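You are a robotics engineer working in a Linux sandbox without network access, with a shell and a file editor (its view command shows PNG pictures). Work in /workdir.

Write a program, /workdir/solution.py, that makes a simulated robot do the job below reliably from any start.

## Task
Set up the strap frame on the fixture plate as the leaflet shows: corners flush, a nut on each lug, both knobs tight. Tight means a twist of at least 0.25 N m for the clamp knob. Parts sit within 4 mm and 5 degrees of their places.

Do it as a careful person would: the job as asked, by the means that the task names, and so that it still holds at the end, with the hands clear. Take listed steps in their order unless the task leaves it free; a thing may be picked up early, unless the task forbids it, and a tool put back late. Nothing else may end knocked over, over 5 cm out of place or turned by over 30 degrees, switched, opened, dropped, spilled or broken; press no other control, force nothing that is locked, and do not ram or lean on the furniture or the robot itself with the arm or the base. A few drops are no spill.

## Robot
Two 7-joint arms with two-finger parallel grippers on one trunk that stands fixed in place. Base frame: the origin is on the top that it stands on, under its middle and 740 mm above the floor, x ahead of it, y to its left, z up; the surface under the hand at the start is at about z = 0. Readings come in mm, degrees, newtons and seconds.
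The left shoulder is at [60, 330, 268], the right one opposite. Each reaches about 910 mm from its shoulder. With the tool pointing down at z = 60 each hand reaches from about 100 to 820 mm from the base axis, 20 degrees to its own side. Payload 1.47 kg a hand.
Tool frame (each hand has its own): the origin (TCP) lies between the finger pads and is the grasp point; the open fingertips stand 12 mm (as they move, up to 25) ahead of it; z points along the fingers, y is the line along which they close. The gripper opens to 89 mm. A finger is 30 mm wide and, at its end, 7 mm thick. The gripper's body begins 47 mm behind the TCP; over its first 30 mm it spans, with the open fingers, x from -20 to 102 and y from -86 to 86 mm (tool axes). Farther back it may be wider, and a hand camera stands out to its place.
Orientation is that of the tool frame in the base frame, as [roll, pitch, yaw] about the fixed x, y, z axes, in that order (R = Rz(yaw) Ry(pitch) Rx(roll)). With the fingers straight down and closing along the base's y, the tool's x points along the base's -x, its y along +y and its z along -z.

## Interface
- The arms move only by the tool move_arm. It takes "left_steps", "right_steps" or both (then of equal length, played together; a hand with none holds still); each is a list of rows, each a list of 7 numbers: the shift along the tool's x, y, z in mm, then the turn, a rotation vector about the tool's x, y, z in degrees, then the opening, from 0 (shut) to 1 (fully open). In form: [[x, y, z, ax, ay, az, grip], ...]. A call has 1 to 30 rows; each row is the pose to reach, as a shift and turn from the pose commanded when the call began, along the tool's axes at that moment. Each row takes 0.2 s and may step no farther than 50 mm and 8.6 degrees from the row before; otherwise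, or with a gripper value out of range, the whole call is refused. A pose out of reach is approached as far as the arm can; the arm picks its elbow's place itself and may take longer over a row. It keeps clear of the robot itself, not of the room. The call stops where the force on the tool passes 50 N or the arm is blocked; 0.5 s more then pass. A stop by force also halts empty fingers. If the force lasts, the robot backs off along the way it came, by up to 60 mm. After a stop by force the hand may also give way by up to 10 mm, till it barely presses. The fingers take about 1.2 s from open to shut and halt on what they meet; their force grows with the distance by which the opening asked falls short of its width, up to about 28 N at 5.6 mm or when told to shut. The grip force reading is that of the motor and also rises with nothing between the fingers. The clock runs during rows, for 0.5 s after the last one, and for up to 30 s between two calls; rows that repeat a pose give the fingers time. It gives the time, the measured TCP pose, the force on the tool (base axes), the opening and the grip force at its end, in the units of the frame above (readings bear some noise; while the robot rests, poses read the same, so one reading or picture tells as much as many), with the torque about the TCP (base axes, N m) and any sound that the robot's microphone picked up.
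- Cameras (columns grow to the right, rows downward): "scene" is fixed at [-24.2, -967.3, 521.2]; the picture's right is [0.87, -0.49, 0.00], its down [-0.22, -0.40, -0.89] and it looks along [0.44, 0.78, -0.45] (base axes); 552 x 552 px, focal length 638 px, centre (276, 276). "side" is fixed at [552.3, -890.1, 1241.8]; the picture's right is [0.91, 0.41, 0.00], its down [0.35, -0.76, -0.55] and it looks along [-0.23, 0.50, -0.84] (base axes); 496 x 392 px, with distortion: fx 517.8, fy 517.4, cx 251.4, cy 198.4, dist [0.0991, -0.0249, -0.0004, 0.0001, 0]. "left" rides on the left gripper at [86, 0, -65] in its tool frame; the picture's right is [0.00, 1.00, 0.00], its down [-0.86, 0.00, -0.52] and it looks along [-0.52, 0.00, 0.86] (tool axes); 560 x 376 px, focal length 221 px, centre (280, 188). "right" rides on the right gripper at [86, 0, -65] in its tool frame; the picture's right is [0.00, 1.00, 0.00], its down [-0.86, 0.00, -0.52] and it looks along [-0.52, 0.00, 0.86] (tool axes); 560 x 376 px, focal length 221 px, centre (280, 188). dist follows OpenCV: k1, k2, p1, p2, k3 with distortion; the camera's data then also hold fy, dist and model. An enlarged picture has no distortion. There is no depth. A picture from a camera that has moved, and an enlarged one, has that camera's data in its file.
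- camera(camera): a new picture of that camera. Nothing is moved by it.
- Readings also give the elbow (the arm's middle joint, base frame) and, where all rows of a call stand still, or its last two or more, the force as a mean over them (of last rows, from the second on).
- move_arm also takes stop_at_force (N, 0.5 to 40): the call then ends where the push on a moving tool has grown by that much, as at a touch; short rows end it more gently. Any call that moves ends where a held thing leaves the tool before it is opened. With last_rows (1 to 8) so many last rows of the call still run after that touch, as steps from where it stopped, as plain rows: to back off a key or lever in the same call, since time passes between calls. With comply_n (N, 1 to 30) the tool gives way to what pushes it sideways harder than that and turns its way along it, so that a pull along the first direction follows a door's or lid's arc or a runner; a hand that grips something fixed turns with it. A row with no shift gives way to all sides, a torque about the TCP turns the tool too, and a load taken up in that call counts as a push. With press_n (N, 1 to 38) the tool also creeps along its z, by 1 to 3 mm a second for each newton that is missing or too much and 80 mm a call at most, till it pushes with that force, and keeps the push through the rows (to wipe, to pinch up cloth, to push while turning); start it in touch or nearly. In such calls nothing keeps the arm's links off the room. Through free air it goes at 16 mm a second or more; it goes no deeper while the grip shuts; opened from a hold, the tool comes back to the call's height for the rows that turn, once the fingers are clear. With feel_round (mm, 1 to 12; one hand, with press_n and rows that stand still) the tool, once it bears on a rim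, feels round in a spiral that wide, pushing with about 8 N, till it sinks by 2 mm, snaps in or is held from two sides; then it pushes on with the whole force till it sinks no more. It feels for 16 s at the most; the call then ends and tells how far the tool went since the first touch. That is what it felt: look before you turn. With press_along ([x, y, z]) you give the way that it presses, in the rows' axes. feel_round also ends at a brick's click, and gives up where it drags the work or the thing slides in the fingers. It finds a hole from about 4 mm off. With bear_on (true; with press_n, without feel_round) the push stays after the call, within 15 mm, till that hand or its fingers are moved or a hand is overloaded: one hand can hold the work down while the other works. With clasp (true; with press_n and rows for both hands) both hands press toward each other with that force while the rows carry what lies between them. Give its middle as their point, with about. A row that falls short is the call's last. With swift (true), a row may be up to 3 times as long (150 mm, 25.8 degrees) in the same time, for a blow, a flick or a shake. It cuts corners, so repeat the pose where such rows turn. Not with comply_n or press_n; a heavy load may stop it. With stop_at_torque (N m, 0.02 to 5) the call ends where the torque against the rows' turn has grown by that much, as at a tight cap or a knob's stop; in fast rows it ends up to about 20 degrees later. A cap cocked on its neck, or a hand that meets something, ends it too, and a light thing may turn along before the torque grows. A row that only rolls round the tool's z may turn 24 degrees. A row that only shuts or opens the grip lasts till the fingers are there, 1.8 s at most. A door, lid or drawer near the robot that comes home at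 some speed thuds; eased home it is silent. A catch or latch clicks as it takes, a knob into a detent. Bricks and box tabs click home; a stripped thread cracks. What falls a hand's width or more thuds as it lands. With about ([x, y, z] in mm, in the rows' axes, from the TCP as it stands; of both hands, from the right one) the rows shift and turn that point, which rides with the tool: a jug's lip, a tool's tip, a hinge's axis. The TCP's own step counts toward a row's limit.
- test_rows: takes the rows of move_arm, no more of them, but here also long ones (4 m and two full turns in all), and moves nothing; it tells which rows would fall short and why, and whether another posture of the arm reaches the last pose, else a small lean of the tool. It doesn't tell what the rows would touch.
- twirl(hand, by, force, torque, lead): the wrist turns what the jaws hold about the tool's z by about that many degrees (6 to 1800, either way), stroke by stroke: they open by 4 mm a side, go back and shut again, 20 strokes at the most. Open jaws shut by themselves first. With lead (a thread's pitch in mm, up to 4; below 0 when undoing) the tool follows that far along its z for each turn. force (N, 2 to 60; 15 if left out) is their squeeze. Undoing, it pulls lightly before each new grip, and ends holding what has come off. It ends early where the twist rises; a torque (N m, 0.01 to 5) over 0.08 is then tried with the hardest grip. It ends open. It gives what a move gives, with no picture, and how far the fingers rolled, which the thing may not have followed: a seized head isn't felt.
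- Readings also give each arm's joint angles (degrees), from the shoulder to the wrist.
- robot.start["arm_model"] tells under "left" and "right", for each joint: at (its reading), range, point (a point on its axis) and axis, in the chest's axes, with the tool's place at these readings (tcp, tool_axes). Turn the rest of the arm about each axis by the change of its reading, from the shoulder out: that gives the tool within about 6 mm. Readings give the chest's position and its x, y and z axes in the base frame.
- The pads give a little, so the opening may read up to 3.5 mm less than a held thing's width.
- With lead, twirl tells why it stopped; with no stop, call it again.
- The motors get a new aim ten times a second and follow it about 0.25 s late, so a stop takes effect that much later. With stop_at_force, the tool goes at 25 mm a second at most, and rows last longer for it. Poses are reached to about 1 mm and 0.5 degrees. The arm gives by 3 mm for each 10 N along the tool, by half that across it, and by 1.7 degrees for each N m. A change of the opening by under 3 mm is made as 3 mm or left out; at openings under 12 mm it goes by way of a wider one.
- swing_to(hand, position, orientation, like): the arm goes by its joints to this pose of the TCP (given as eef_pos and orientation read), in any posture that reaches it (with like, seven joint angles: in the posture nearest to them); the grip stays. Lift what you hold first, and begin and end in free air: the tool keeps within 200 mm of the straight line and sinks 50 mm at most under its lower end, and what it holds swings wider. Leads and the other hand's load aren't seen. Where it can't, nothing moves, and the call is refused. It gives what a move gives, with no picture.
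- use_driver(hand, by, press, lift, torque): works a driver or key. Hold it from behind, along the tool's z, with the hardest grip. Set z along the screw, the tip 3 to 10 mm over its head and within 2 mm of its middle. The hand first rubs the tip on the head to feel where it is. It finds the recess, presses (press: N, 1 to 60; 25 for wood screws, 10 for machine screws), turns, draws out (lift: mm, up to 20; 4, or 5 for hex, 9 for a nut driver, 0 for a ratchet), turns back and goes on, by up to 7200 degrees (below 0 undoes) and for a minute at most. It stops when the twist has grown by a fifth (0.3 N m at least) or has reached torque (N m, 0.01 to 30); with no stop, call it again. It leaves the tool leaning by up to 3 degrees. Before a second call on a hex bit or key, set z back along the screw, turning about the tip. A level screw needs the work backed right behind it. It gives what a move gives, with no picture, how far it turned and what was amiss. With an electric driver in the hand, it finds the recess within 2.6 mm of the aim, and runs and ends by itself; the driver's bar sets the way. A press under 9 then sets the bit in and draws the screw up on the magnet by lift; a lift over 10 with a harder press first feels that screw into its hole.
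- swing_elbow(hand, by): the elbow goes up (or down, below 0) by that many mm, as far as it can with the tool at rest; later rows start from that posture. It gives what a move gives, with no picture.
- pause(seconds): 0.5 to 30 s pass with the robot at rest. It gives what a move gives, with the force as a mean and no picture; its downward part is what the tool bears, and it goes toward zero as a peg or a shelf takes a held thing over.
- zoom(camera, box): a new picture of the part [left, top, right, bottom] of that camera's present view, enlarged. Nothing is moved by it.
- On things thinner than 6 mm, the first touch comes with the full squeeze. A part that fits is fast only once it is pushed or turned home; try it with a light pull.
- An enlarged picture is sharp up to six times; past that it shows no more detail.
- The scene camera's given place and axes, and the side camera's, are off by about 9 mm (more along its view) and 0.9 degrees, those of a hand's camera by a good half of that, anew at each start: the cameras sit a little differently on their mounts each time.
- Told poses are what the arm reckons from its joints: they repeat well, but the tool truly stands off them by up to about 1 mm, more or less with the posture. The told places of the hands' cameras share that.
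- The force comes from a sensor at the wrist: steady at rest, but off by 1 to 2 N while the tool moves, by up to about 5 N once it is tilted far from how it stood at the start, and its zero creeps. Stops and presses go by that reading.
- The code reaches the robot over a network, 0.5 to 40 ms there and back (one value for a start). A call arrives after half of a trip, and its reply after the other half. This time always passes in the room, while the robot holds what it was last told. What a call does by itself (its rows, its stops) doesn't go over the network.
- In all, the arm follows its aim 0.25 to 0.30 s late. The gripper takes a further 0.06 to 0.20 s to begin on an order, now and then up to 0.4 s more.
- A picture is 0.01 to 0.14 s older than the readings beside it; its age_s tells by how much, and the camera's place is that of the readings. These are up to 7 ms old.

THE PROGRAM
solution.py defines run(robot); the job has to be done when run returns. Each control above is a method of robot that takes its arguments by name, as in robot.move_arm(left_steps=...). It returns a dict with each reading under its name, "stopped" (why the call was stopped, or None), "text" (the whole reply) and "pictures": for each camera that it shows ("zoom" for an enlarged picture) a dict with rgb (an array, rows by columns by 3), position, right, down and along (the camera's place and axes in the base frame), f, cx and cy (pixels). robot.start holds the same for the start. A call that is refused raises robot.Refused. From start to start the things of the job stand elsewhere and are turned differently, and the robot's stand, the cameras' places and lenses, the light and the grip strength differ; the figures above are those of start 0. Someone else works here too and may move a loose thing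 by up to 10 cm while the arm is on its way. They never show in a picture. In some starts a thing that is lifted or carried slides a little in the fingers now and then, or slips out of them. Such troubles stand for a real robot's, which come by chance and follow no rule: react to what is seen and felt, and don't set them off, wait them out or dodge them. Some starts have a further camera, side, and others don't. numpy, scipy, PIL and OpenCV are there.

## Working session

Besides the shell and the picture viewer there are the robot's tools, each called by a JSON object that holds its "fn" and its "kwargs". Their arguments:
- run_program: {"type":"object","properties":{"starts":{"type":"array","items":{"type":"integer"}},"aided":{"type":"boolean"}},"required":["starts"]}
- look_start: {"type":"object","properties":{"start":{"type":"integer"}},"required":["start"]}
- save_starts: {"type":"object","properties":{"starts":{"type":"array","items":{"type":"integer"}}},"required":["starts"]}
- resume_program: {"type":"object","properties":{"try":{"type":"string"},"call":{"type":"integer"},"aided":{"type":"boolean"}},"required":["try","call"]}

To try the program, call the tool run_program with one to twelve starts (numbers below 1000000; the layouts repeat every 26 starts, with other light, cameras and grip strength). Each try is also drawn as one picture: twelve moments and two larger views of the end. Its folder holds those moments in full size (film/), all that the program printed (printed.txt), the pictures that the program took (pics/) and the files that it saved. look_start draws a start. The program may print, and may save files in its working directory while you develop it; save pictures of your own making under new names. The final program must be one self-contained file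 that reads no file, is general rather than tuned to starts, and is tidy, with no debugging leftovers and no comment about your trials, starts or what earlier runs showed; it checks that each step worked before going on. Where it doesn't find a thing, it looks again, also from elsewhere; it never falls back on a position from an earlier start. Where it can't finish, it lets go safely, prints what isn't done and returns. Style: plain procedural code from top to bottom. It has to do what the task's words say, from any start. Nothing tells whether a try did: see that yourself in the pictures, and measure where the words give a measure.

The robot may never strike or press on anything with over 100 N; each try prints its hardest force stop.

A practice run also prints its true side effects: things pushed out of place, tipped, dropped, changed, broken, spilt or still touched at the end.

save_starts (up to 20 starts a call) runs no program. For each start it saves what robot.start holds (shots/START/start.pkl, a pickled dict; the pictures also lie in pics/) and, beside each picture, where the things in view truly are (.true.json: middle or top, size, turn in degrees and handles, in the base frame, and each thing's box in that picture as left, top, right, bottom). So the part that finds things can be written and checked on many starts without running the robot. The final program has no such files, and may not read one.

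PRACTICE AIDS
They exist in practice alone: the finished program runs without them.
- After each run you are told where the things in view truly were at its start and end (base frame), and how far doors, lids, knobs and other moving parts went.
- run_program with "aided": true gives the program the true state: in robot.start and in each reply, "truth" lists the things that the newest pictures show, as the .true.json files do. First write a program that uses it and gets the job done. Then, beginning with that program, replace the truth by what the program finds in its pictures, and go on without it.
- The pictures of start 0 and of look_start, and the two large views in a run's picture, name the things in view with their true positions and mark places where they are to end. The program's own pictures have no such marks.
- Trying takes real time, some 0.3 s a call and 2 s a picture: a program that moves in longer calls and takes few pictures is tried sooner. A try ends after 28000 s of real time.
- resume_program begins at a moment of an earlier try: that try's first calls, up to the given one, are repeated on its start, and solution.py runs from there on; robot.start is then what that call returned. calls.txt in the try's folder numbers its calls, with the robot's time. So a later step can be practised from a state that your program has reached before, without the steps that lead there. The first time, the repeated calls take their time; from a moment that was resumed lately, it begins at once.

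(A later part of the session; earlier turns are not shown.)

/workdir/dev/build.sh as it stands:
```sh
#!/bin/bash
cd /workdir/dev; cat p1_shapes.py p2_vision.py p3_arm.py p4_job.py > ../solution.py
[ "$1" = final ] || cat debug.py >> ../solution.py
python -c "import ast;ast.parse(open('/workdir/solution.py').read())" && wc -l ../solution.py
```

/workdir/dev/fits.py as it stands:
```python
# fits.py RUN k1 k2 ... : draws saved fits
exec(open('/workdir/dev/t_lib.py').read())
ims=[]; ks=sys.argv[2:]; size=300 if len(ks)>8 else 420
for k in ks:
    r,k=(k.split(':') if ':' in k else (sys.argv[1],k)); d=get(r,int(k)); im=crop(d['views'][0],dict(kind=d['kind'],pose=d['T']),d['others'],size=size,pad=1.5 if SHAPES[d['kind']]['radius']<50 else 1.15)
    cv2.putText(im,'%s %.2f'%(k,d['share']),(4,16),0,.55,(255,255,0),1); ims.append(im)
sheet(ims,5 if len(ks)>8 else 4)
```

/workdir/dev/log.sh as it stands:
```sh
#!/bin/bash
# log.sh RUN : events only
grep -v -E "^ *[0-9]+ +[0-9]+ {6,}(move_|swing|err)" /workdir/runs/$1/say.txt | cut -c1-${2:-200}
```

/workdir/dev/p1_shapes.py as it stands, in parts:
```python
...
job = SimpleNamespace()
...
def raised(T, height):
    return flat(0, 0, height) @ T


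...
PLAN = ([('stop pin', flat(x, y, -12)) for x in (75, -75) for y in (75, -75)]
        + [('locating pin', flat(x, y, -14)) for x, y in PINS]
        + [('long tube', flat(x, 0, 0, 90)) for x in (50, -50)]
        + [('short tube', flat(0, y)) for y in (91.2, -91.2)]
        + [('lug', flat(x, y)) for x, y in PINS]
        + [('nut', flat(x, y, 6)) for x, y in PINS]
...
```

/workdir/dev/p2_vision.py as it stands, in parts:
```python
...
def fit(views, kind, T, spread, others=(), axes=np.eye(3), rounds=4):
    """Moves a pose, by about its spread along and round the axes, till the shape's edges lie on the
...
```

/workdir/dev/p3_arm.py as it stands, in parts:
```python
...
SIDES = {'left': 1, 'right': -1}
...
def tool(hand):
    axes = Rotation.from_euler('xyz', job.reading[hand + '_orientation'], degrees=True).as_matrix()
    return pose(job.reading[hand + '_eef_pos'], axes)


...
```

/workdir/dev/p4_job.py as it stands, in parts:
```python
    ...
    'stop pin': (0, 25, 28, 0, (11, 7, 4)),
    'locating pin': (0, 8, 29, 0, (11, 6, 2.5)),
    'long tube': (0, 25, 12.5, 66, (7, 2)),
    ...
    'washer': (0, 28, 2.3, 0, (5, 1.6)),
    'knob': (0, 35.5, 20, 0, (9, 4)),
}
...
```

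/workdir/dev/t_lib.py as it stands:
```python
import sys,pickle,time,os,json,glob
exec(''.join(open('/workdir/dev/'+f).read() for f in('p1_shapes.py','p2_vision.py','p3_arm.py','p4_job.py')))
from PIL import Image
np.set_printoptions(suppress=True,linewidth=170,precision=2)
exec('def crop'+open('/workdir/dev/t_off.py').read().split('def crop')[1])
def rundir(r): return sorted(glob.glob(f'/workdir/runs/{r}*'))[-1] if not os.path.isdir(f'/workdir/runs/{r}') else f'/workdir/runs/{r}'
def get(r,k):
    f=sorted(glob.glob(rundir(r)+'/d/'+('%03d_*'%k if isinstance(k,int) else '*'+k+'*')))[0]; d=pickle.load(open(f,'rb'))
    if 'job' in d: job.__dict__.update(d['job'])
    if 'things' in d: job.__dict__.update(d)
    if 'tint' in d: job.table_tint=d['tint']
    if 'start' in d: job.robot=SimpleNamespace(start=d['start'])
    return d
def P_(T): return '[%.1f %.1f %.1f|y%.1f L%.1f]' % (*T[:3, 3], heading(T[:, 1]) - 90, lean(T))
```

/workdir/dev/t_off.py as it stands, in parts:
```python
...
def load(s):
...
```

View /workdir/runs/013_start2/film.png

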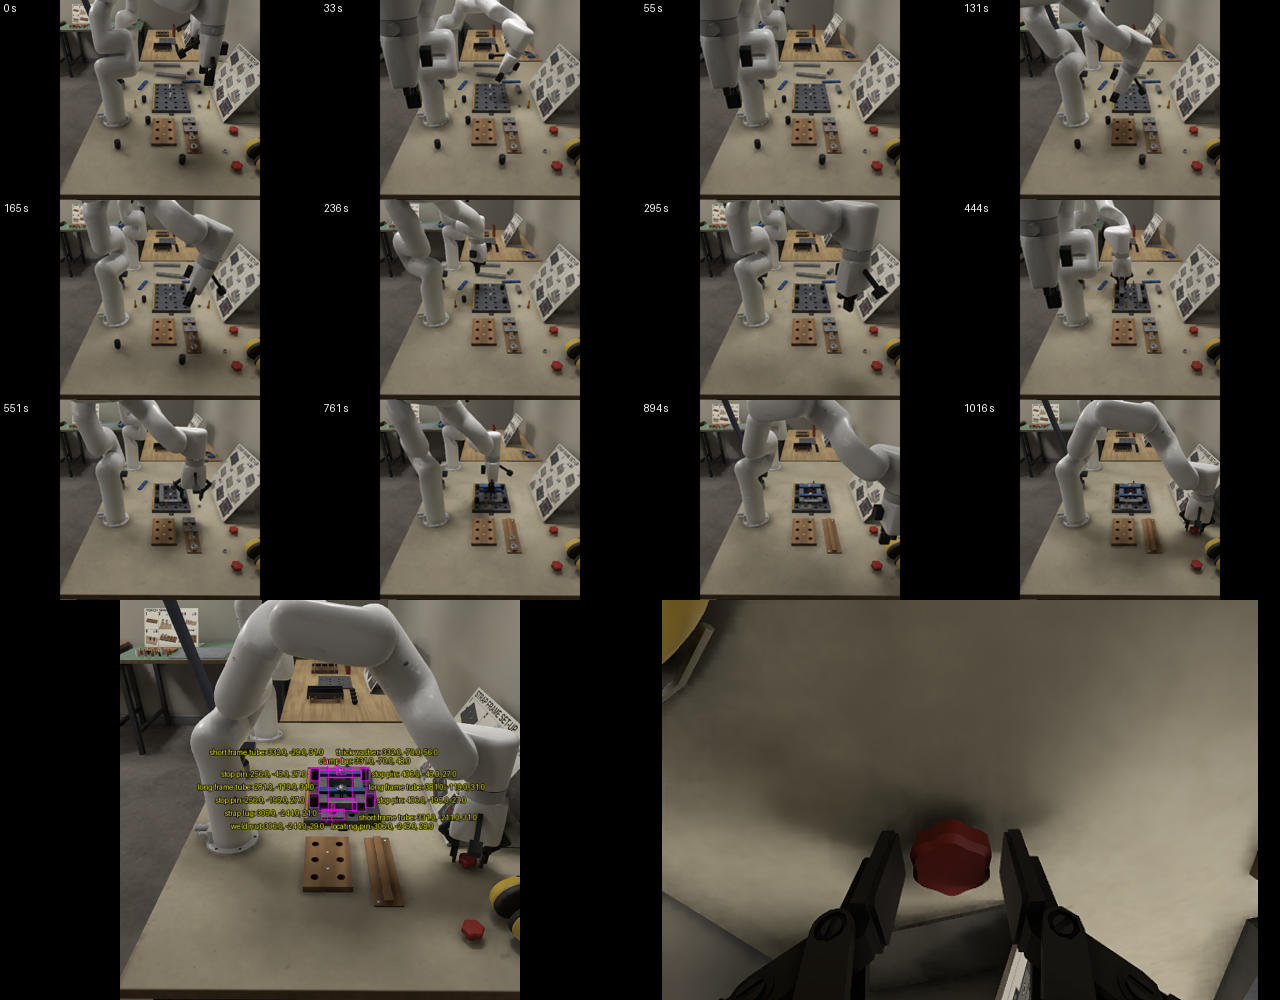

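```bash
cd /workdir; sed -i "s/'knob': (0, 35.5, 20/'knob': (0, 39, 20/" dev/p4_job.py; dev/log.sh 013_start1 190 | grep -v -E "plate_here|sight|TEXT|check_hold|fit .* misfit" | head -70; grep -B12 -A2 "slipped" runs/013_start1/say.txt | cut -c1-250
```

```text
  54    43 calibrate 8 [280.2 29.7 18.1|y-0.0 L0.0] [-4.5  6.2 -2.3] 1
 105    81 calibrate 8 [280.1 32.3 18.0|y0.1 L0.0] [-8.3 -5.3 17.4] 2
 105   136 stock 3 rack 0.83 [240.3 -269.0 0.0|y0.0 L0.0]; rail 0.46 [359.9 -282.5 0.0|y0.0 L0.0]; bar 0.97 [326.0 295.7 0.0|y-186.2 L0.0]; bar 0.95 [469.5 425.3 0.0|y34.4 L0.0]; knob 0.74 [
 105   136 STEP stop pin [75. 75.] 4
 105   137 plan stop pin [217.4 -166.2 0.0|y-1.0 L0.0] -> [355.1 106.0 6.1|y0.0 L0.0] left cost 0.8 pick [217.4 -166.2 42.2|y89.0 L0.0] place [355.1 106.0 48.3|y-210.0 L0.0] open 39/39
 140   178 misfit stop pin [ 0.3 -0.2  0. ] 0.0
 140   178 STEP stop pin [ 75. -75.] 14
 140   179 plan stop pin [460.2 -63.1 0.0|y6.5 L0.0] -> [355.2 -44.0 6.1|y0.0 L0.0] right cost 0.6 pick [460.2 -63.1 42.2|y-113.5 L0.0] place [355.2 -44.0 48.3|y-135.0 L0.0] open 39/39
 173   208 misfit stop pin [-0.1 -0.1  0. ] 0.0
 173   208 STEP stop pin [-75.  75.] 24
 173   209 plan stop pin [413.8 -459.8 0.0|y-5.4 L0.0] -> [205.1 105.9 6.1|y0.0 L0.0] right cost 0.3 pick [413.8 -459.8 42.2|y-200.4 L0.0] place [205.1 105.9 48.3|y-105.0 L0.0] open 39/39
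 184   218 TROUBLE the stop pin has slipped out of the fingers
 184   219 plan stop pin [496.9 -216.3 0.0|y5.5 L0.0] -> [205.1 105.9 6.1|y0.0 L0.0] right cost 0.4 pick [496.9 -216.3 42.2|y-204.5 L0.0] place [205.1 105.9 48.3|y-105.0 L0.0] open 39/39
 210   241 misfit stop pin [-0.5 -1.   0. ] 0.0
 210   241 STEP stop pin [-75. -75.] 36
 241   260 find stop pin 4 ['0.79 [414.7 -460.3 0.0|y-7.4 L0.0]'] 37
 241   261 plan stop pin [414.7 -460.3 0.0|y-7.4 L0.0] -> [205.2 -44.1 6.1|y0.0 L0.0] right cost 0.6 pick [414.7 -460.3 42.2|y-202.4 L0.0] place [205.2 -44.1 48.3|y-120.0 L0.0] open 39/39
 270   287 misfit stop pin [-0.5 -0.5  0. ] 0.0
 270   287 STEP locating pin [ 25. 125.] 47
 270   291 plan locating pin [97.0 -150.1 0.0|y1.4 L0.0] -> [305.1 156.0 4.1|y0.0 L0.0] left cost 2.2 pick [96.9 -147.2 42.7|y-268.6 L12.0] place [307.9 156.7 46.7|y15.0 L12.0] open 22/22
 305   327 misfit locating pin [ 0.3 -0.   0. ] 0.0
 305   327 STEP locating pin [ -25. -125.] 57
 305   335 plan locating pin [215.9 -435.4 0.0|y-0.2 L0.0] -> [255.2 -94.0 4.1|y0.0 L0.0] right cost 2.8 pick [218.4 -436.9 42.7|y-210.2 L12.0] place [257.7 -92.6 46.7|y-150.0 L12.0] open 22
 325   356 TROUBLE the locating pin has slipped out of the fingers
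 354   380 find locating pin 4 ['0.57 [225.6 -73.4 29.2|y-200.0 L80.3]'] 60
 354   381 plan locating pin [225.6 -73.4 29.2|y-200.0 L80.3] -> [255.2 -94.0 4.1|y0.0 L0.0] None
 354   382 plan locating pin [225.6 -73.4 29.2|y-200.0 L80.3] -> [115.0 -35.0 0.0|y0.0 L0.0] None
 354   383 plan locating pin [225.6 -73.4 29.2|y-200.0 L80.3] -> [450.0 10.0 0.0|y0.0 L0.0] None
 354   385 plan locating pin [225.6 -73.4 29.2|y-200.0 L80.3] -> [110.0 45.0 0.0|y0.0 L0.0] None
 354   386 plan locating pin [225.6 -73.4 29.2|y-200.0 L80.3] -> [-80.0 95.0 0.0|y0.0 L0.0] None
 354   388 plan locating pin [225.6 -73.4 29.2|y-200.0 L80.3] -> [-80.0 -100.0 0.0|y0.0 L0.0] None
 354   388 TROUBLE there is no way to grip the locating pin
 383   419 find locating pin 4 ['0.65 [225.1 -73.2 29.2|y-200.2 L80.3]'] 61
 383   421 plan locating pin [225.2 -73.2 29.2|y-200.2 L80.3] -> [255.2 -94.0 4.1|y0.0 L0.0] None
 383   422 plan locating pin [225.2 -73.2 29.2|y-200.2 L80.3] -> [115.0 -35.0 0.0|y0.0 L0.0] None
 383   424 plan locating pin [225.2 -73.2 29.2|y-200.2 L80.3] -> [450.0 10.0 0.0|y0.0 L0.0] None
 383   425 plan locating pin [225.2 -73.2 29.2|y-200.2 L80.3] -> [110.0 45.0 0.0|y0.0 L0.0] None
 383   426 plan locating pin [225.2 -73.2 29.2|y-200.2 L80.3] -> [-80.0 95.0 0.0|y0.0 L0.0] None
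 383   428 plan locating pin [225.2 -73.2 29.2|y-200.2 L80.3] -> [-80.0 -100.0 0.0|y0.0 L0.0] None
 383   428 TROUBLE there is no way to grip the locating pin
 412   460 find locating pin 4 ['0.62 [225.3 -73.2 29.2|y-200.0 L80.3]'] 62
 412   461 plan locating pin [225.3 -73.2 29.2|y-200.0 L80.3] -> [255.2 -94.0 4.1|y0.0 L0.0] None
 412   462 plan locating pin [225.3 -73.2 29.2|y-200.0 L80.3] -> [115.0 -35.0 0.0|y0.0 L0.0] None
 412   463 plan locating pin [225.3 -73.2 29.2|y-200.0 L80.3] -> [450.0 10.0 0.0|y0.0 L0.0] None
 412   464 plan locating pin [225.3 -73.2 29.2|y-200.0 L80.3] -> [110.0 45.0 0.0|y0.0 L0.0] None
 412   466 plan locating pin [225.3 -73.2 29.2|y-200.0 L80.3] -> [-80.0 95.0 0.0|y0.0 L0.0] None
 412   467 plan locating pin [225.3 -73.2 29.2|y-200.0 L80.3] -> [-80.0 -100.0 0.0|y0.0 L0.0] None
 412   467 TROUBLE there is no way to grip the locating pin
 441   497 find locating pin 4 ['0.59 [225.1 -73.1 29.2|y-200.1 L80.3]'] 63
 441   499 plan locating pin [225.1 -73.1 29.2|y-200.1 L80.3] -> [255.2 -94.0 4.1|y0.0 L0.0] None
 441   500 plan locating pin [225.1 -73.1 29.2|y-200.1 L80.3] -> [115.0 -35.0 0.0|y0.0 L0.0] None
 441   502 plan locating pin [225.1 -73.1 29.2|y-200.1 L80.3] -> [450.0 10.0 0.0|y0.0 L0.0] None
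 441   503 plan locating pin [225.1 -73.1 29.2|y-200.1 L80.3] -> [110.0 45.0 0.0|y0.0 L0.0] None
 441   504 plan locating pin [225.1 -73.1 29.2|y-200.1 L80.3] -> [-80.0 95.0 0.0|y0.0 L0.0] None
 441   506 plan locating pin [225.1 -73.1 29.2|y-200.1 L80.3] -> [-80.0 -100.0 0.0|y0.0 L0.0] None
 441   506 TROUBLE there is no way to grip the locating pin
 441   506 END
 177   212          err [ 0.  -0.3  0.2] 0.1
 178   212    fit 25 sight stop pin share 0.88 d [-0.1  0.   0. ] [0.  0.  5.7]
 179   213       move_ r [ 413.3 -460.1   79.8] F [ 0.   0.  -0.2] w 44.9 0.0 t232   
 179   213          err [-0.4 -0.3 -0.2] 0.2
 180   213    fit 26 sight stop pin share 0.90 d [ 0.3 -0.4  0. ] [ 0.   0.  -1.3]
 181   214       move_ r [ 414.3 -460.1   80. ] F [ 0.2 -0.1 -0.6] w 38.9 0.0 t233   
 181   214          err [0.3 0.1 0. ] 0.1
 182   216       move_ r [ 414.2 -460.2   42.2] F [-0.2 -0.1 -0.5] w 38.9 0.0 t237 {'stop_at_force': 4}  
 182   216          err [ 0.2  0.  -0. ] 0.2
 183   217       move_ r [ 414.2 -460.2   42.2] F [-0.4  0.1 -0.5] w 24.4 27.7 t238   
 183   217          err [ 0.2  0.  -0. ] 0.2
 184   218       move_ r [ 413.7 -460.3  148.9] F [-0.1 -0.1 -0.6] w 0.0 18.1 t240  stopped in row 6 (right hand): the held thing left the tool; the commanded pose is now the measured one 
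 184   218 TROUBLE the stop pin has slipped out of the fingers
 184   219 plan stop pin [496.9 -216.3 0.0|y5.5 L0.0] -> [205.1 105.9 6.1|y0.0 L0.0] right cost 0.4 pick [496.9 -216.3 42.2|y-204.5 L0.0] place [205.1 105.9 48.3|y-105.0 L0.0] open 39/39
 185   220       swing r [ 496.8 -215.9  149.6] F [ 0.2 -0.1 -0.3] w 0.0 22.7 t242   [-16.   0.  16.  -0.  -1.   0.   1.]
--
 317   347    fit 59 sight locating pin share 0.81 d [ 0.7 -0.3  0. ] [ 0.   0.  -1.1]
 318   348       move_ r [ 219.3 -437.9   86.6] F [-0.4 -0.1 -0.3] w 21.6 0.1 t404   
 318   348          err [0.4 0.  0.6] 0.3
 319   350       move_ r [ 218.8 -438.    42.7] F [-0.5 -0.1 -0.3] w 21.6 0.0 t408 {'stop_at_force': 4}  
 319   350          err [-0.1 -0.1  0. ] 0.3
 320   351       move_ r [ 219.4 -438.2   43.4] F [ 0.7 -0.5  1.7] w 9.6 28.0 t409   
 320   351          err [ 0.5 -0.3  0.7] 0.3
 321   352       move_ r [ 230.5 -445.3  150.6] F [-0.3 -0.2 -0.6] w 9.6 28.1 t411   
 321   352          err [ 0.1 -0.6  0.6] 0.4
 322   354       swing r [ 319.8 -292.6  157.4] F [ 0.   0.3 -0.4] w 9.6 27.9 t412   
 323   354          err [ 0.8 -0.5 -0.1] 0.2
 324   356       swing r [267.5 -85.2 149.9] F [ 0.   0.1 -0.2] w 0.0 20.0 t415  stopped (right hand): the held thing left the tool; the commanded pose is now the measured one 
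 325   356 TROUBLE the locating pin has slipped out of the fingers
 326   357       move_ r [267.6 -85.2 150. ] F [-0.1  0.1 -0.2] w 0.0 19.7 t417   
 326   357          err [0. 0. 0.] 0.0
```

View /workdir/runs/013_start1/film.png

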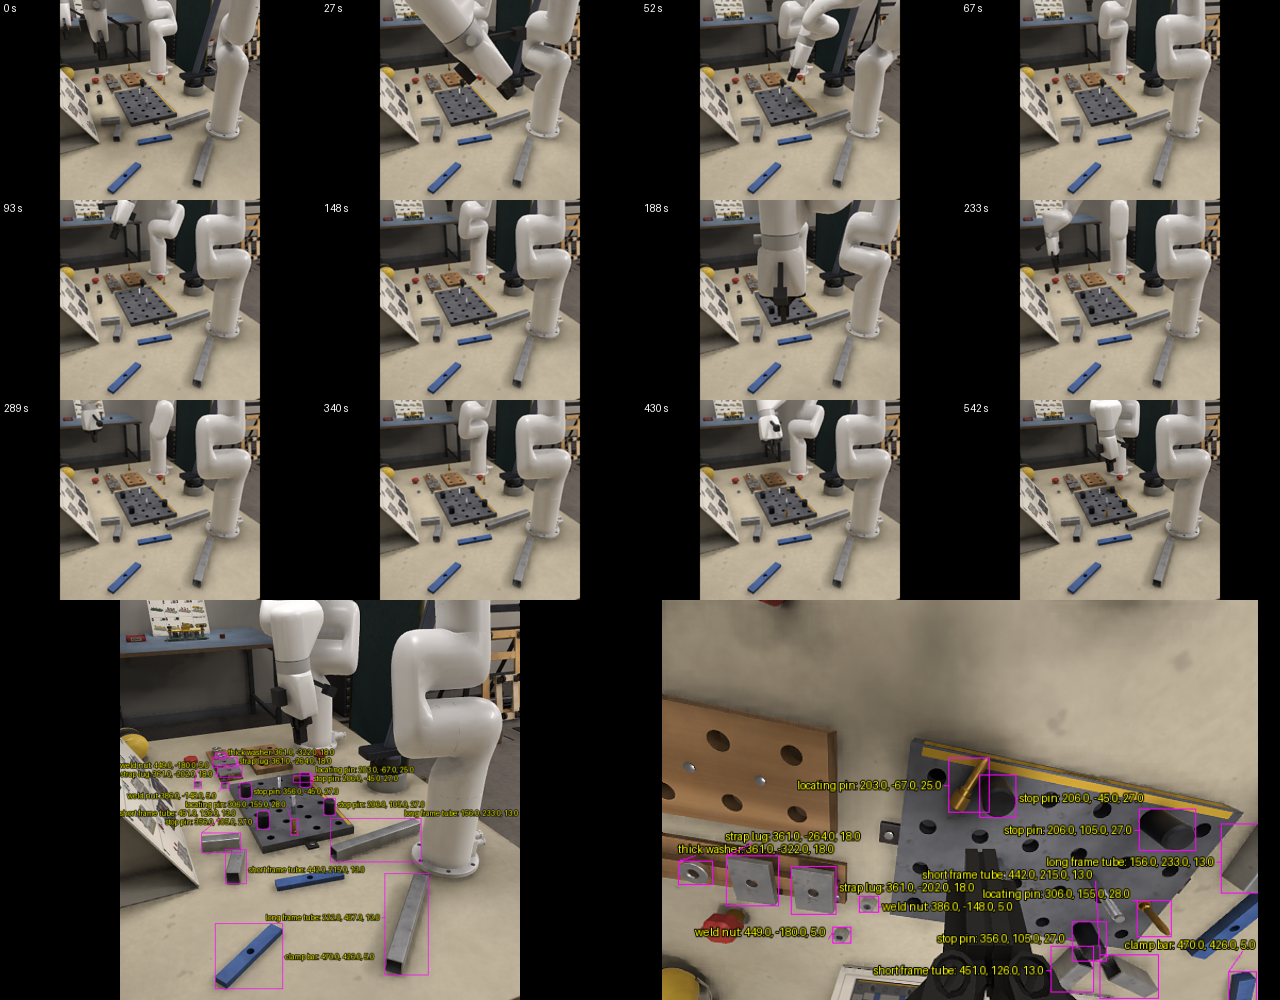

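```bash
cd /workdir; sed -i "s/'locating pin': (0, 8, 29, 0, (11, 6, 2.5))/'locating pin': (0, 8, 32, 0, (10, 6, 2.5))/" dev/p4_job.py
cat >> dev/debug.py <<'E'
_RES = '/workdir/dev/resume.txt'
if _os.path.exists(_RES):
    import glob as _glob
    _r, _k = open(_RES).read().split()
    def _load(pat): return _pickle.load(open(sorted(_glob.glob(f'/workdir/runs/{_r}/d/{pat}'))[0], 'rb'))
    def get_ready(robot):
        now = dict(robot.start)
        robot.start = dict(_load('*stock*')['start'])
        job.__dict__.update(_load('%03d_step*' % int(_k)), robot=robot, reading=dict(robot.start, **now))
        for hand in SIDES: job.aim[hand] = tool(hand)
        del PLAN[:sum('place' in t for t in job.things)]
    find_plate = first_survey = lambda: None
E
echo "013_start2 188" > dev/resume.txt; dev/build.sh; sed -n 648,652p runs/013_start2/calls.txt; grep -E "check_hold|misfit" runs/013_start1/say.txt | cut -c1-120 | head -40
```

```text
1543 ../solution.py
648 840.9 s move_arm
649 840.9 s zoom
650 841.1 s zoom
651 844.7 s swing_to
652 845.7 s pause
 132   170    fit 8 check_hold stop pin share 0.85 d [-0.5  0.4 -0.1] [ 0.1 -0.  -0. ]
 132   170    fit 9 check_hold stop pin share 0.85 d [ 0. -0. -0.] [ 0.  -0.1 -0. ]
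 134   172    fit 10 check_hold stop pin share 0.91 d [-0.4 -0.2  0.1] [ 0. -0. -0.]
 134   172    fit 11 check_hold stop pin share 0.90 d [-0. -0.  0.] [ 0.  0. -0.]
 140   178    fit 13 misfit stop pin share 0.78 d [ 0.3 -0.2  0. ] [-0.   0.  -1.1]
 140   178 misfit stop pin [ 0.3 -0.2  0. ] 0.0
 165   200    fit 18 check_hold stop pin share 0.77 d [-0.1 -1.6 -0.1] [-0.2 -0.  -0. ]
 165   200    fit 19 check_hold stop pin share 0.77 d [ 0. -0. -0.] [-0.  -0.1 -0. ]
 167   202    fit 20 check_hold stop pin share 0.78 d [ 0.3  0.2 -0.4] [-0.1 -0.1 -0. ]
 167   202    fit 21 check_hold stop pin share 0.78 d [ 0.1 -0.  -0.1] [-0.  -0.2  0. ]
 173   208    fit 23 misfit stop pin share 0.71 d [-0.1 -0.1  0. ] [-0.   0.  -0.6]
 173   208 misfit stop pin [-0.1 -0.1  0. ] 0.0
 202   234    fit 30 check_hold stop pin share 0.80 d [ 2.1 -1.3  0. ] [ 0.3 -0.   0. ]
 202   234    fit 31 check_hold stop pin share 0.64 d [ 1.5 -0.2 -0.9] [-0.  -3.6 -0. ]
 204   235    fit 32 check_hold stop pin share 0.77 d [0.2 0.  0.1] [ 0.1 -0.1 -0. ]
 204   235    fit 33 check_hold stop pin share 0.75 d [ 0.1 -0.  -0.1] [ 0.  -0.4 -0. ]
 210   241    fit 35 misfit stop pin share 0.74 d [-0.5 -1.   0. ] [ 0.  -0.  -0.6]
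 210   241 misfit stop pin [-0.5 -1.   0. ] 0.0
 259   277    fit 41 check_hold stop pin share 0.79 d [ 1.7 -1.4  1.9] [ 0.  -0.2  0. ]
 259   277    fit 42 check_hold stop pin share 0.80 d [-0.1 -0.   0.1] [ 0.  -0.2  0. ]
 261   279    fit 43 check_hold stop pin share 0.78 d [-0.4  0.1  0.4] [ 0. -0.  0.]
 261   279    fit 44 check_hold stop pin share 0.76 d [ 0.  0. -0.] [-0.  -0.3 -0. ]
 270   287    fit 46 misfit stop pin share 0.79 d [-0.5 -0.5  0. ] [ 0.  -0.  -0.4]
 270   287 misfit stop pin [-0.5 -0.5  0. ] 0.0
 297   318    fit 51 check_hold locating pin share 0.88 d [ 1.7  0.1 -0. ] [-0.   0.1 -0. ]
 297   318    fit 52 check_hold locating pin share 0.89 d [ 0.4 -0.  -0.5] [-0.  -0.3 -0. ]
 299   320    fit 53 check_hold locating pin share 0.90 d [ 0.1 -0.1  0. ] [-0. -0. -0.]
 299   321    fit 54 check_hold locating pin share 0.50 d [ 2.9 -0.1  7.3] [-0.   6.3 -0. ]
 305   327    fit 56 misfit locating pin share 0.89 d [ 0.3 -0.  -0. ] [-0.   0.   0.2]
 305   327 misfit locating pin [ 0.3 -0.   0. ] 0.0
```

{"fn": "resume_program", "kwargs": {"try": "013_start2", "call": 650}}

```text
start 2: the program ran to its end; ended at 1225 s after 66 calls; force stops 0; side effects: none; picture: runs/014_start2/film.png
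truly, at the start (base frame, mm): stop pin middle [217.0, -360.0, 21.0], turned 127.0 degrees; stop pin middle [104.0, -518.0, 21.0], turned 0.0 degrees; stop pin middle [357.0, -595.0, 21.0], turned 90.0 degrees; stop pin middle [184.0, -169.0, 21.0], turned -10.0 degrees; locating pin middle [141.0, -217.0, 24.0], turned -128.0 degrees; strap lug middle [411.0, -352.0, 18.0], turned -90.0 degrees; weld nut middle [533.0, -534.0, 5.0], turned -142.0 degrees; long frame tube middle [324.0, 361.0, 13.0], turned -2.0 degrees; short frame tube middle [493.0, 237.0, 13.0], turned -27.0 degrees; clamp bar middle [479.0, 83.0, 5.0], turned -85.0 degrees; thick washer middle [411.0, -472.0, 18.0], turned -90.0 degrees; locating pin middle [530.0, -223.0, 24.0], turned -178.0 degrees; strap lug middle [411.0, -414.0, 18.0], turned -90.0 degrees; weld nut middle [485.0, -211.0, 5.0], turned 123.0 degrees; long frame tube middle [346.0, 166.0, 13.0], turned -14.0 degrees; short frame tube middle [506.0, -37.0, 13.0], turned -177.0 degrees
truly, at the end (base frame, mm): stop pin middle [406.0, -45.0, 27.0], turned 179.0 degrees; stop pin middle [406.0, -195.0, 27.0], turned 96.0 degrees; stop pin middle [256.0, -45.0, 27.0], turned -175.0 degrees; stop pin middle [256.0, -195.0, 27.0], turned -5.0 degrees; locating pin middle [306.0, -245.0, 28.0], turned 169.0 degrees; strap lug middle [356.0, 6.0, 21.0], turned 90.0 degrees; weld nut middle [356.0, 5.0, 29.0], turned 30.0 degrees; long frame tube middle [281.0, -119.0, 31.0], turned -90.0 degrees; short frame tube middle [331.0, -211.0, 31.0], turned -90.0 degrees; clamp bar middle [331.0, -70.0, 48.0], turned -90.0 degrees; thick washer middle [331.0, -69.0, 56.0], turned -4.0 degrees; locating pin middle [356.0, 5.0, 28.0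], turned 169.0 degrees; strap lug middle [305.0, -244.0, 21.0], turned 89.0 degrees; weld nut middle [306.0, -244.0, 29.0], turned 30.0 degrees; long frame tube middle [381.0, -119.0, 31.0], turned 90.0 degrees; short frame tube middle [332.0, -29.0, 31.0], turned -90.0 degrees
The frame is set up.
```

```bash
cd /workdir; grep -v " err " runs/014_start2/say.txt | grep -v -E "sight|plate_here" | cut -c1-520 | sed -n 8,70p
```

```text
  10   544       move_ r [ 550.  -618.    35.3] F [-0.4 -0.2  0.6] w 38.8 27.6 t853   
  11   546       move_ r [ 550.  -617.6  149.5] F [-0.4 -0.1 -0.3] w 38.8 27.3 t855   
  12   548       swing r [ 533.7 -272.8  213.3] F [ 0.  -0.1 -0.2] w 38.8 27.5 t857   
  14   550       swing r [331.1 -69.  239.7] F [-0.4 -0.2 -0.3] w 38.8 28.2 t860   
  16   552       swing r [331.4 -68.4 149.9] F [-0.2 -0.2 -0.1] w 38.8 27.7 t862   
  20   553    fit 5 check_hold knob share 0.73 d [ 0.8  0.  -0.2] [-0.  -0.1  0. ]
  20   554    fit 6 check_hold knob share 0.75 d [-0.3 -0.   0.2] [-0. -1.  0.]
  21   555       move_ r [330.5 -70.2 124.5] F [-0.2  0.   0. ] w 38.8 27.9 t864   
  22   555    fit 7 check_hold knob share 0.74 d [-0.4  0.2 -0.2] [ 0.  -0.1  0. ]
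  22   555    fit 8 check_hold knob share 0.76 d [-0.3  0.   0.2] [ 0.  -0.8  0. ]
  23   557       move_ r [330.5 -69.5 106. ] F [-0.4 -0.1 -0.1] w 38.8 27.8 t867 {'stop_at_force': 6}  
  24   558       move_ r [331.1 -69.9 101.6] F [-0.3 -0.2  0.5] w 38.8 27.7 t868 {'stop_at_force': 6} stopped in row 4 (right hand): the force on the tool changed by as much as was asked; the commanded pose now lies on the row's line, as far along as the tool got 
  25   610       twirl r [330.7 -70.3  96.4] F [-0.3 -0.1 -0.1] w 57.5 0.1 t937 {'by': 1800, 'force': 25, 'torque': 0.4, 'lead': 1.5}  
  25   610    TEXT ['fingers rolled: 1070.0', 'strokes: 7'] [0.01, -0.04, -0.01] [16.5, -5.5, 27.8, 146.5, 3.0, 38.6, 151.9]
  26   660       twirl r [330.9 -69.9  93.4] F [-0.2 -0.1  0.3] w 57.1 0.1 t1005 {'by': 1800, 'force': 25, 'torque': 0.4, 'lead': 1.5}  
  26   660    TEXT ['fingers rolled: 900.0', 'strokes: 6'] [0.02, -0.04, 0.0] [14.9, -4.9, 29.3, 146.6, 3.5, 38.0, 151.3]
  27   661       move_ r [330.9 -69.9  93.3] F [-0.2 -0.2  0.1] w 53.0 0.1 t1006   
  28   662       move_ r [330.8 -69.7 149.8] F [-0.2 -0.1  0.4] w 53.0 0.0 t1007   
  30   663    fit 10 misfit knob share 0.66 d [-0.1 -0.1  0. ] [ 0.  -0.  10.1]
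  30   663 misfit knob [-0.1 -0.1  0. ] 0.0
  30   663 STEP knob [  0. -50.] 11
  30   663 plan knob [599.8 -421.7 0.0|y9.3 L0.0] -> [331.2 -169.3 58.1|y-0.0 L0.0] right cost 1.1 pick [599.8 -421.7 35.4|y69.3 L0.0] place [331.2 -169.3 93.5|y-120.0 L0.0] open 53/53
  31   664       swing r [ 600.1 -423.8  239.6] F [-0.2 -0.3  0.6] w 53.0 0.1 t1010   
  33   665       swing r [ 599.6 -421.8  149.5] F [-0.3  0.   0. ] w 53.0 0.1 t1012   
  36   667       move_ r [ 599.8 -421.7  149.7] F [-0.2 -0.3  0.2] w 53.0 0.0 t1013   
  38   668       move_ r [ 600.7 -421.8   66. ] F [ 0.2 -0.5  0.6] w 53.0 0.0 t1014   
  40   669       move_ r [ 600.  -421.8   65.6] F [-0.2 -0.3  0.2] w 53.0 0.0 t1016   
  41   671       move_ r [ 600.3 -421.7   35.1] F [-0.2 -0.1  0.1] w 53.0 0.0 t1019 {'stop_at_force': 4}  
  42   672       move_ r [ 600.4 -421.7   35.3] F [-0.3 -0.2  0.6] w 38.8 27.8 t1020   
  43   674       move_ r [ 599.9 -421.7  150.4] F [ 0.   0.1 -0.4] w 38.8 27.4 t1022   
  44   677       swing r [ 331.3 -169.   150.5] F [-0.2 -0.2 -0.2] w 38.8 26.9 t1026   
  48   678    fit 15 check_hold knob share 0.73 d [2.3 0.4 0. ] [ 0.1 -0.   0. ]
  48   679    fit 16 check_hold knob share 0.74 d [-0.1 -0.   0.1] [ 0.  -0.7  0. ]
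  49   679       move_ r [ 329.8 -171.2  125.2] F [ 0.1 -0.1 -0.1] w 38.8 27.2 t1028   
  50   680    fit 17 check_hold knob share 0.73 d [ 0.2 -0.3  0. ] [ 0. -0. -0.]
  50   680    fit 18 check_hold knob share 0.74 d [-0.4  0.   0.4] [ 0. -1.  0.]
  51   682       move_ r [ 329.7 -171.5  107.5] F [-0.3 -0.2  0. ] w 38.8 27.6 t1030 {'stop_at_force': 6}  
  52   683       move_ r [ 329.8 -171.9  101.9] F [-0.6 -0.1  0.8] w 38.8 27.3 t1032 {'stop_at_force': 6} stopped in row 5 (right hand): the force on the tool changed by as much as was asked; the commanded pose now lies on the row's line, as far along as the tool got 
  53   727       twirl r [ 330.8 -170.2   98.2] F [ 0.2 -0.1  0.2] w 57.1 0.0 t1100 {'by': 1800, 'force': 25, 'torque': 0.4, 'lead': 1.5}  
  53   727    TEXT ['fingers rolled: 1130.0', 'strokes: 7'] [0.0, 0.03, -0.01] [-22.6, -28.0, 55.9, 156.3, 33.7, 45.9, 175.3]
  54   790       twirl r [ 331.2 -170.2   95.8] F [ 0.2 -0.2  0.2] w 57.5 0.1 t1176 {'by': 1800, 'force': 25, 'torque': 0.4, 'lead': 1.5} the twist at the wrist rose to the torque asked for 
  54   790    TEXT ['fingers rolled: 854.0', 'strokes: 7', 'stopped: the twist at the wrist rose to the torque asked for'] [0.01, 0.03, 0.0] [-10.3, -21.8, 43.5, 157.4, 22.9, 41.4, 112.7]
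  55   810       twirl r [ 331.  -170.1   95.8] F [ 0.1 -0.2  0.1] w 55.1 0.1 t1189 {'by': 1800, 'force': 25, 'torque': 0.4, 'lead': 1.5} the twist at the wrist rose to the torque asked for 
  55   810    TEXT ['fingers rolled: 0.0', 'strokes: 2', 'stopped: the twist at the wrist rose to the torque asked for'] [0.02, 0.02, -0.01] [-10.2, -21.8, 43.4, 157.4, 22.9, 41.4, 113.3]
  56   832       twirl r [ 331.  -169.8   95.8] F [ 0.  -0.3  0. ] w 55.1 0.1 t1202 {'by': 1800, 'force': 25, 'torque': 0.4, 'lead': 1.5} the twist at the wrist rose to the torque asked for 
  56   832    TEXT ['fingers rolled: 0.0', 'strokes: 2', 'stopped: the twist at the wrist rose to the torque asked for'] [0.04, 0.01, 0.01] [-11.1, -22.2, 44.4, 157.5, 23.9, 41.4, 119.0]
  57   856       twirl r [ 331.2 -169.3   95.8] F [0.3 0.  0. ] w 55.8 0.0 t1215 {'by': 1800, 'force': 25, 'torque': 0.4, 'lead': 1.5} the twist at the wrist rose to the torque asked for 
  57   856    TEXT ['fingers rolled: 0.0', 'strokes: 2', 'stopped: the twist at the wrist rose to the torque asked for'] [-0.01, 0.05, 0.0] [-11.3, -22.5, 44.7, 157.6, 24.5, 41.2, 122.0]
  58   857       move_ r [ 331.2 -169.3   95.8] F [ 0.2 -0.2  0. ] w 52.4 0.0 t1216   
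  59   858       move_ r [ 331.3 -169.   150.1] F [ 0.2 -0.2 -0.1] w 52.4 0.0 t1218   
  61   859    fit 20 misfit knob share 0.33 d [ 1.6 -1.1  0. ] [-0.  -0.  -2.2]
  61   859 misfit knob [ 1.6 -1.1  0. ] 0.0
  62   860       move_ r [ 331.4 -169.1  150. ] F [ 0.1 -0.6  0.1] w 0.0 20.7 t1220   
  63   861       swing r [ 394.  -456.6  258.6] F [ 0.1 -0.9 -0.4] w 0.0 21.1 t1221   
  65   862       swing r [ 118.8 -700.4  348.2] F [ 0.1 -0.6 -0.2] w 0.0 21.2 t1224   
  66   863 END
```

View /workdir/runs/014_start2/film.png

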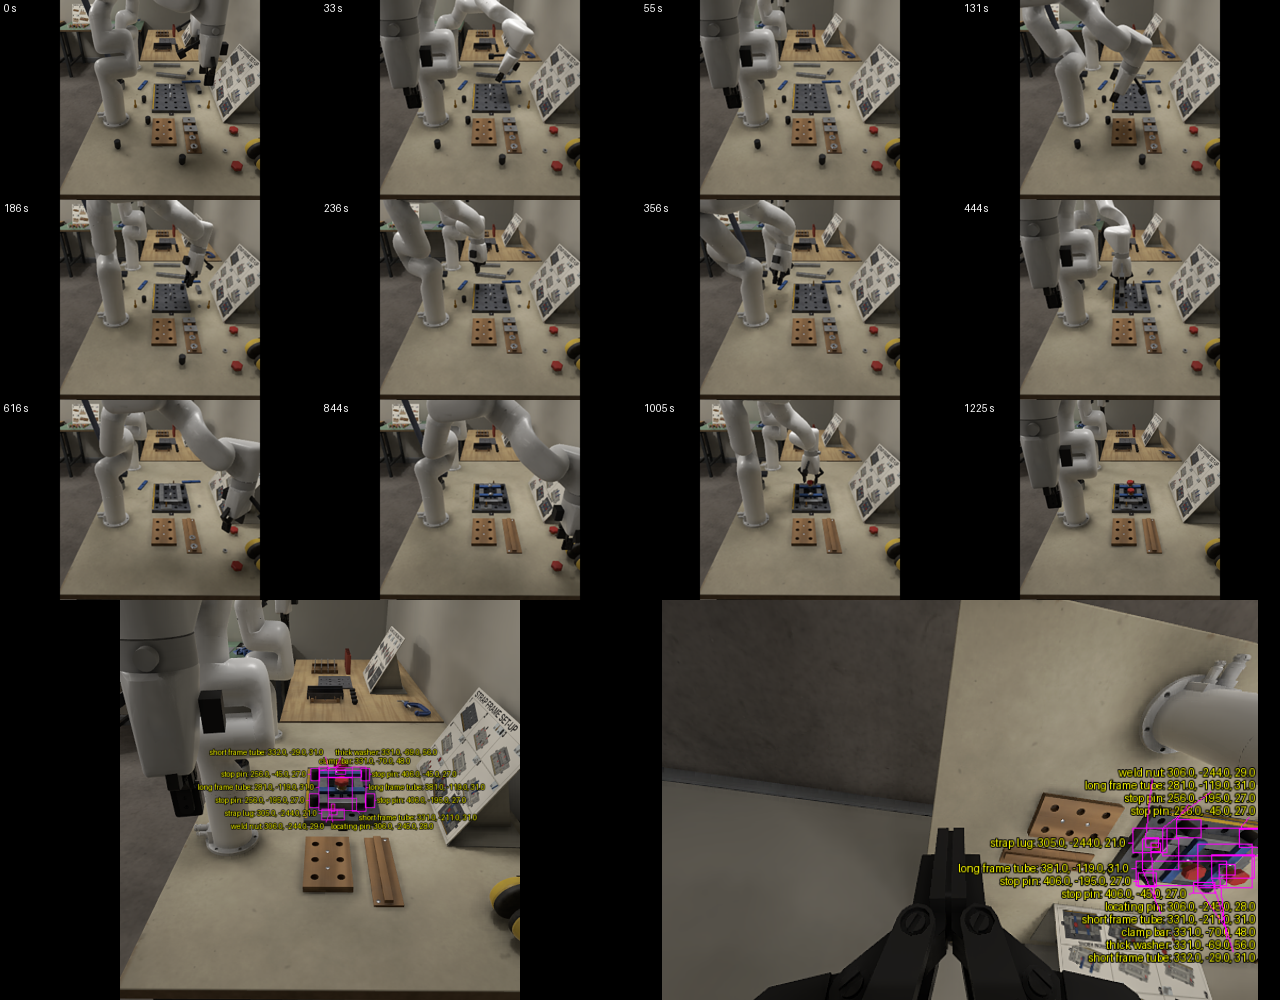

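```bash
cd /workdir; export OMP_NUM_THREADS=1; python dev/fits.py 014 5 10 13 15 17 20; cat > /tmp/a.py <<'E'
exec(open('/workdir/dev/t_lib.py').read())
for k in (10,20):
    d=get('014',k)
    for dz in (-2,-1,0,1,2,3,4,5):
        T,s=fit(d['views'],'knob',raised(d['T0'],dz),(.5,.5,0,0,0,30),d['others']); T,s=fit(d['views'],'knob',T,(.5,.5,0,0,0,3),d['others'],rounds=2)
        print(k,dz,'%.2f'%s,(T-d['T0'])[:3,3])
E
python /tmp/a.py
```

```text
10 -2 0.52 [ 0.36  0.66 -2.  ]
10 -1 0.59 [ 0.1   0.26 -1.  ]
10 0 0.66 [-0.07 -0.1   0.  ]
10 1 0.66 [-0.2  -0.59  1.  ]
10 2 0.57 [-0.33 -0.91  2.  ]
10 3 0.53 [-0.54 -1.27  3.  ]
10 4 0.24 [ 0.18 -0.13  4.  ]
10 5 0.25 [ 0.12 -0.39  5.  ]
20 -2 0.49 [ 0.17  0.8  -2.  ]
20 -1 0.59 [ 0.09  0.36 -1.  ]
20 0 0.65 [ 0.04 -0.13  0.  ]
20 1 0.64 [-0.17 -0.63  1.  ]
20 2 0.56 [-0.38 -0.96  2.  ]
20 3 0.43 [-0.54 -1.01  3.  ]
20 4 0.27 [ 0.32 -0.37  4.  ]
20 5 0.28 [ 0.55 -0.32  5.  ]
```

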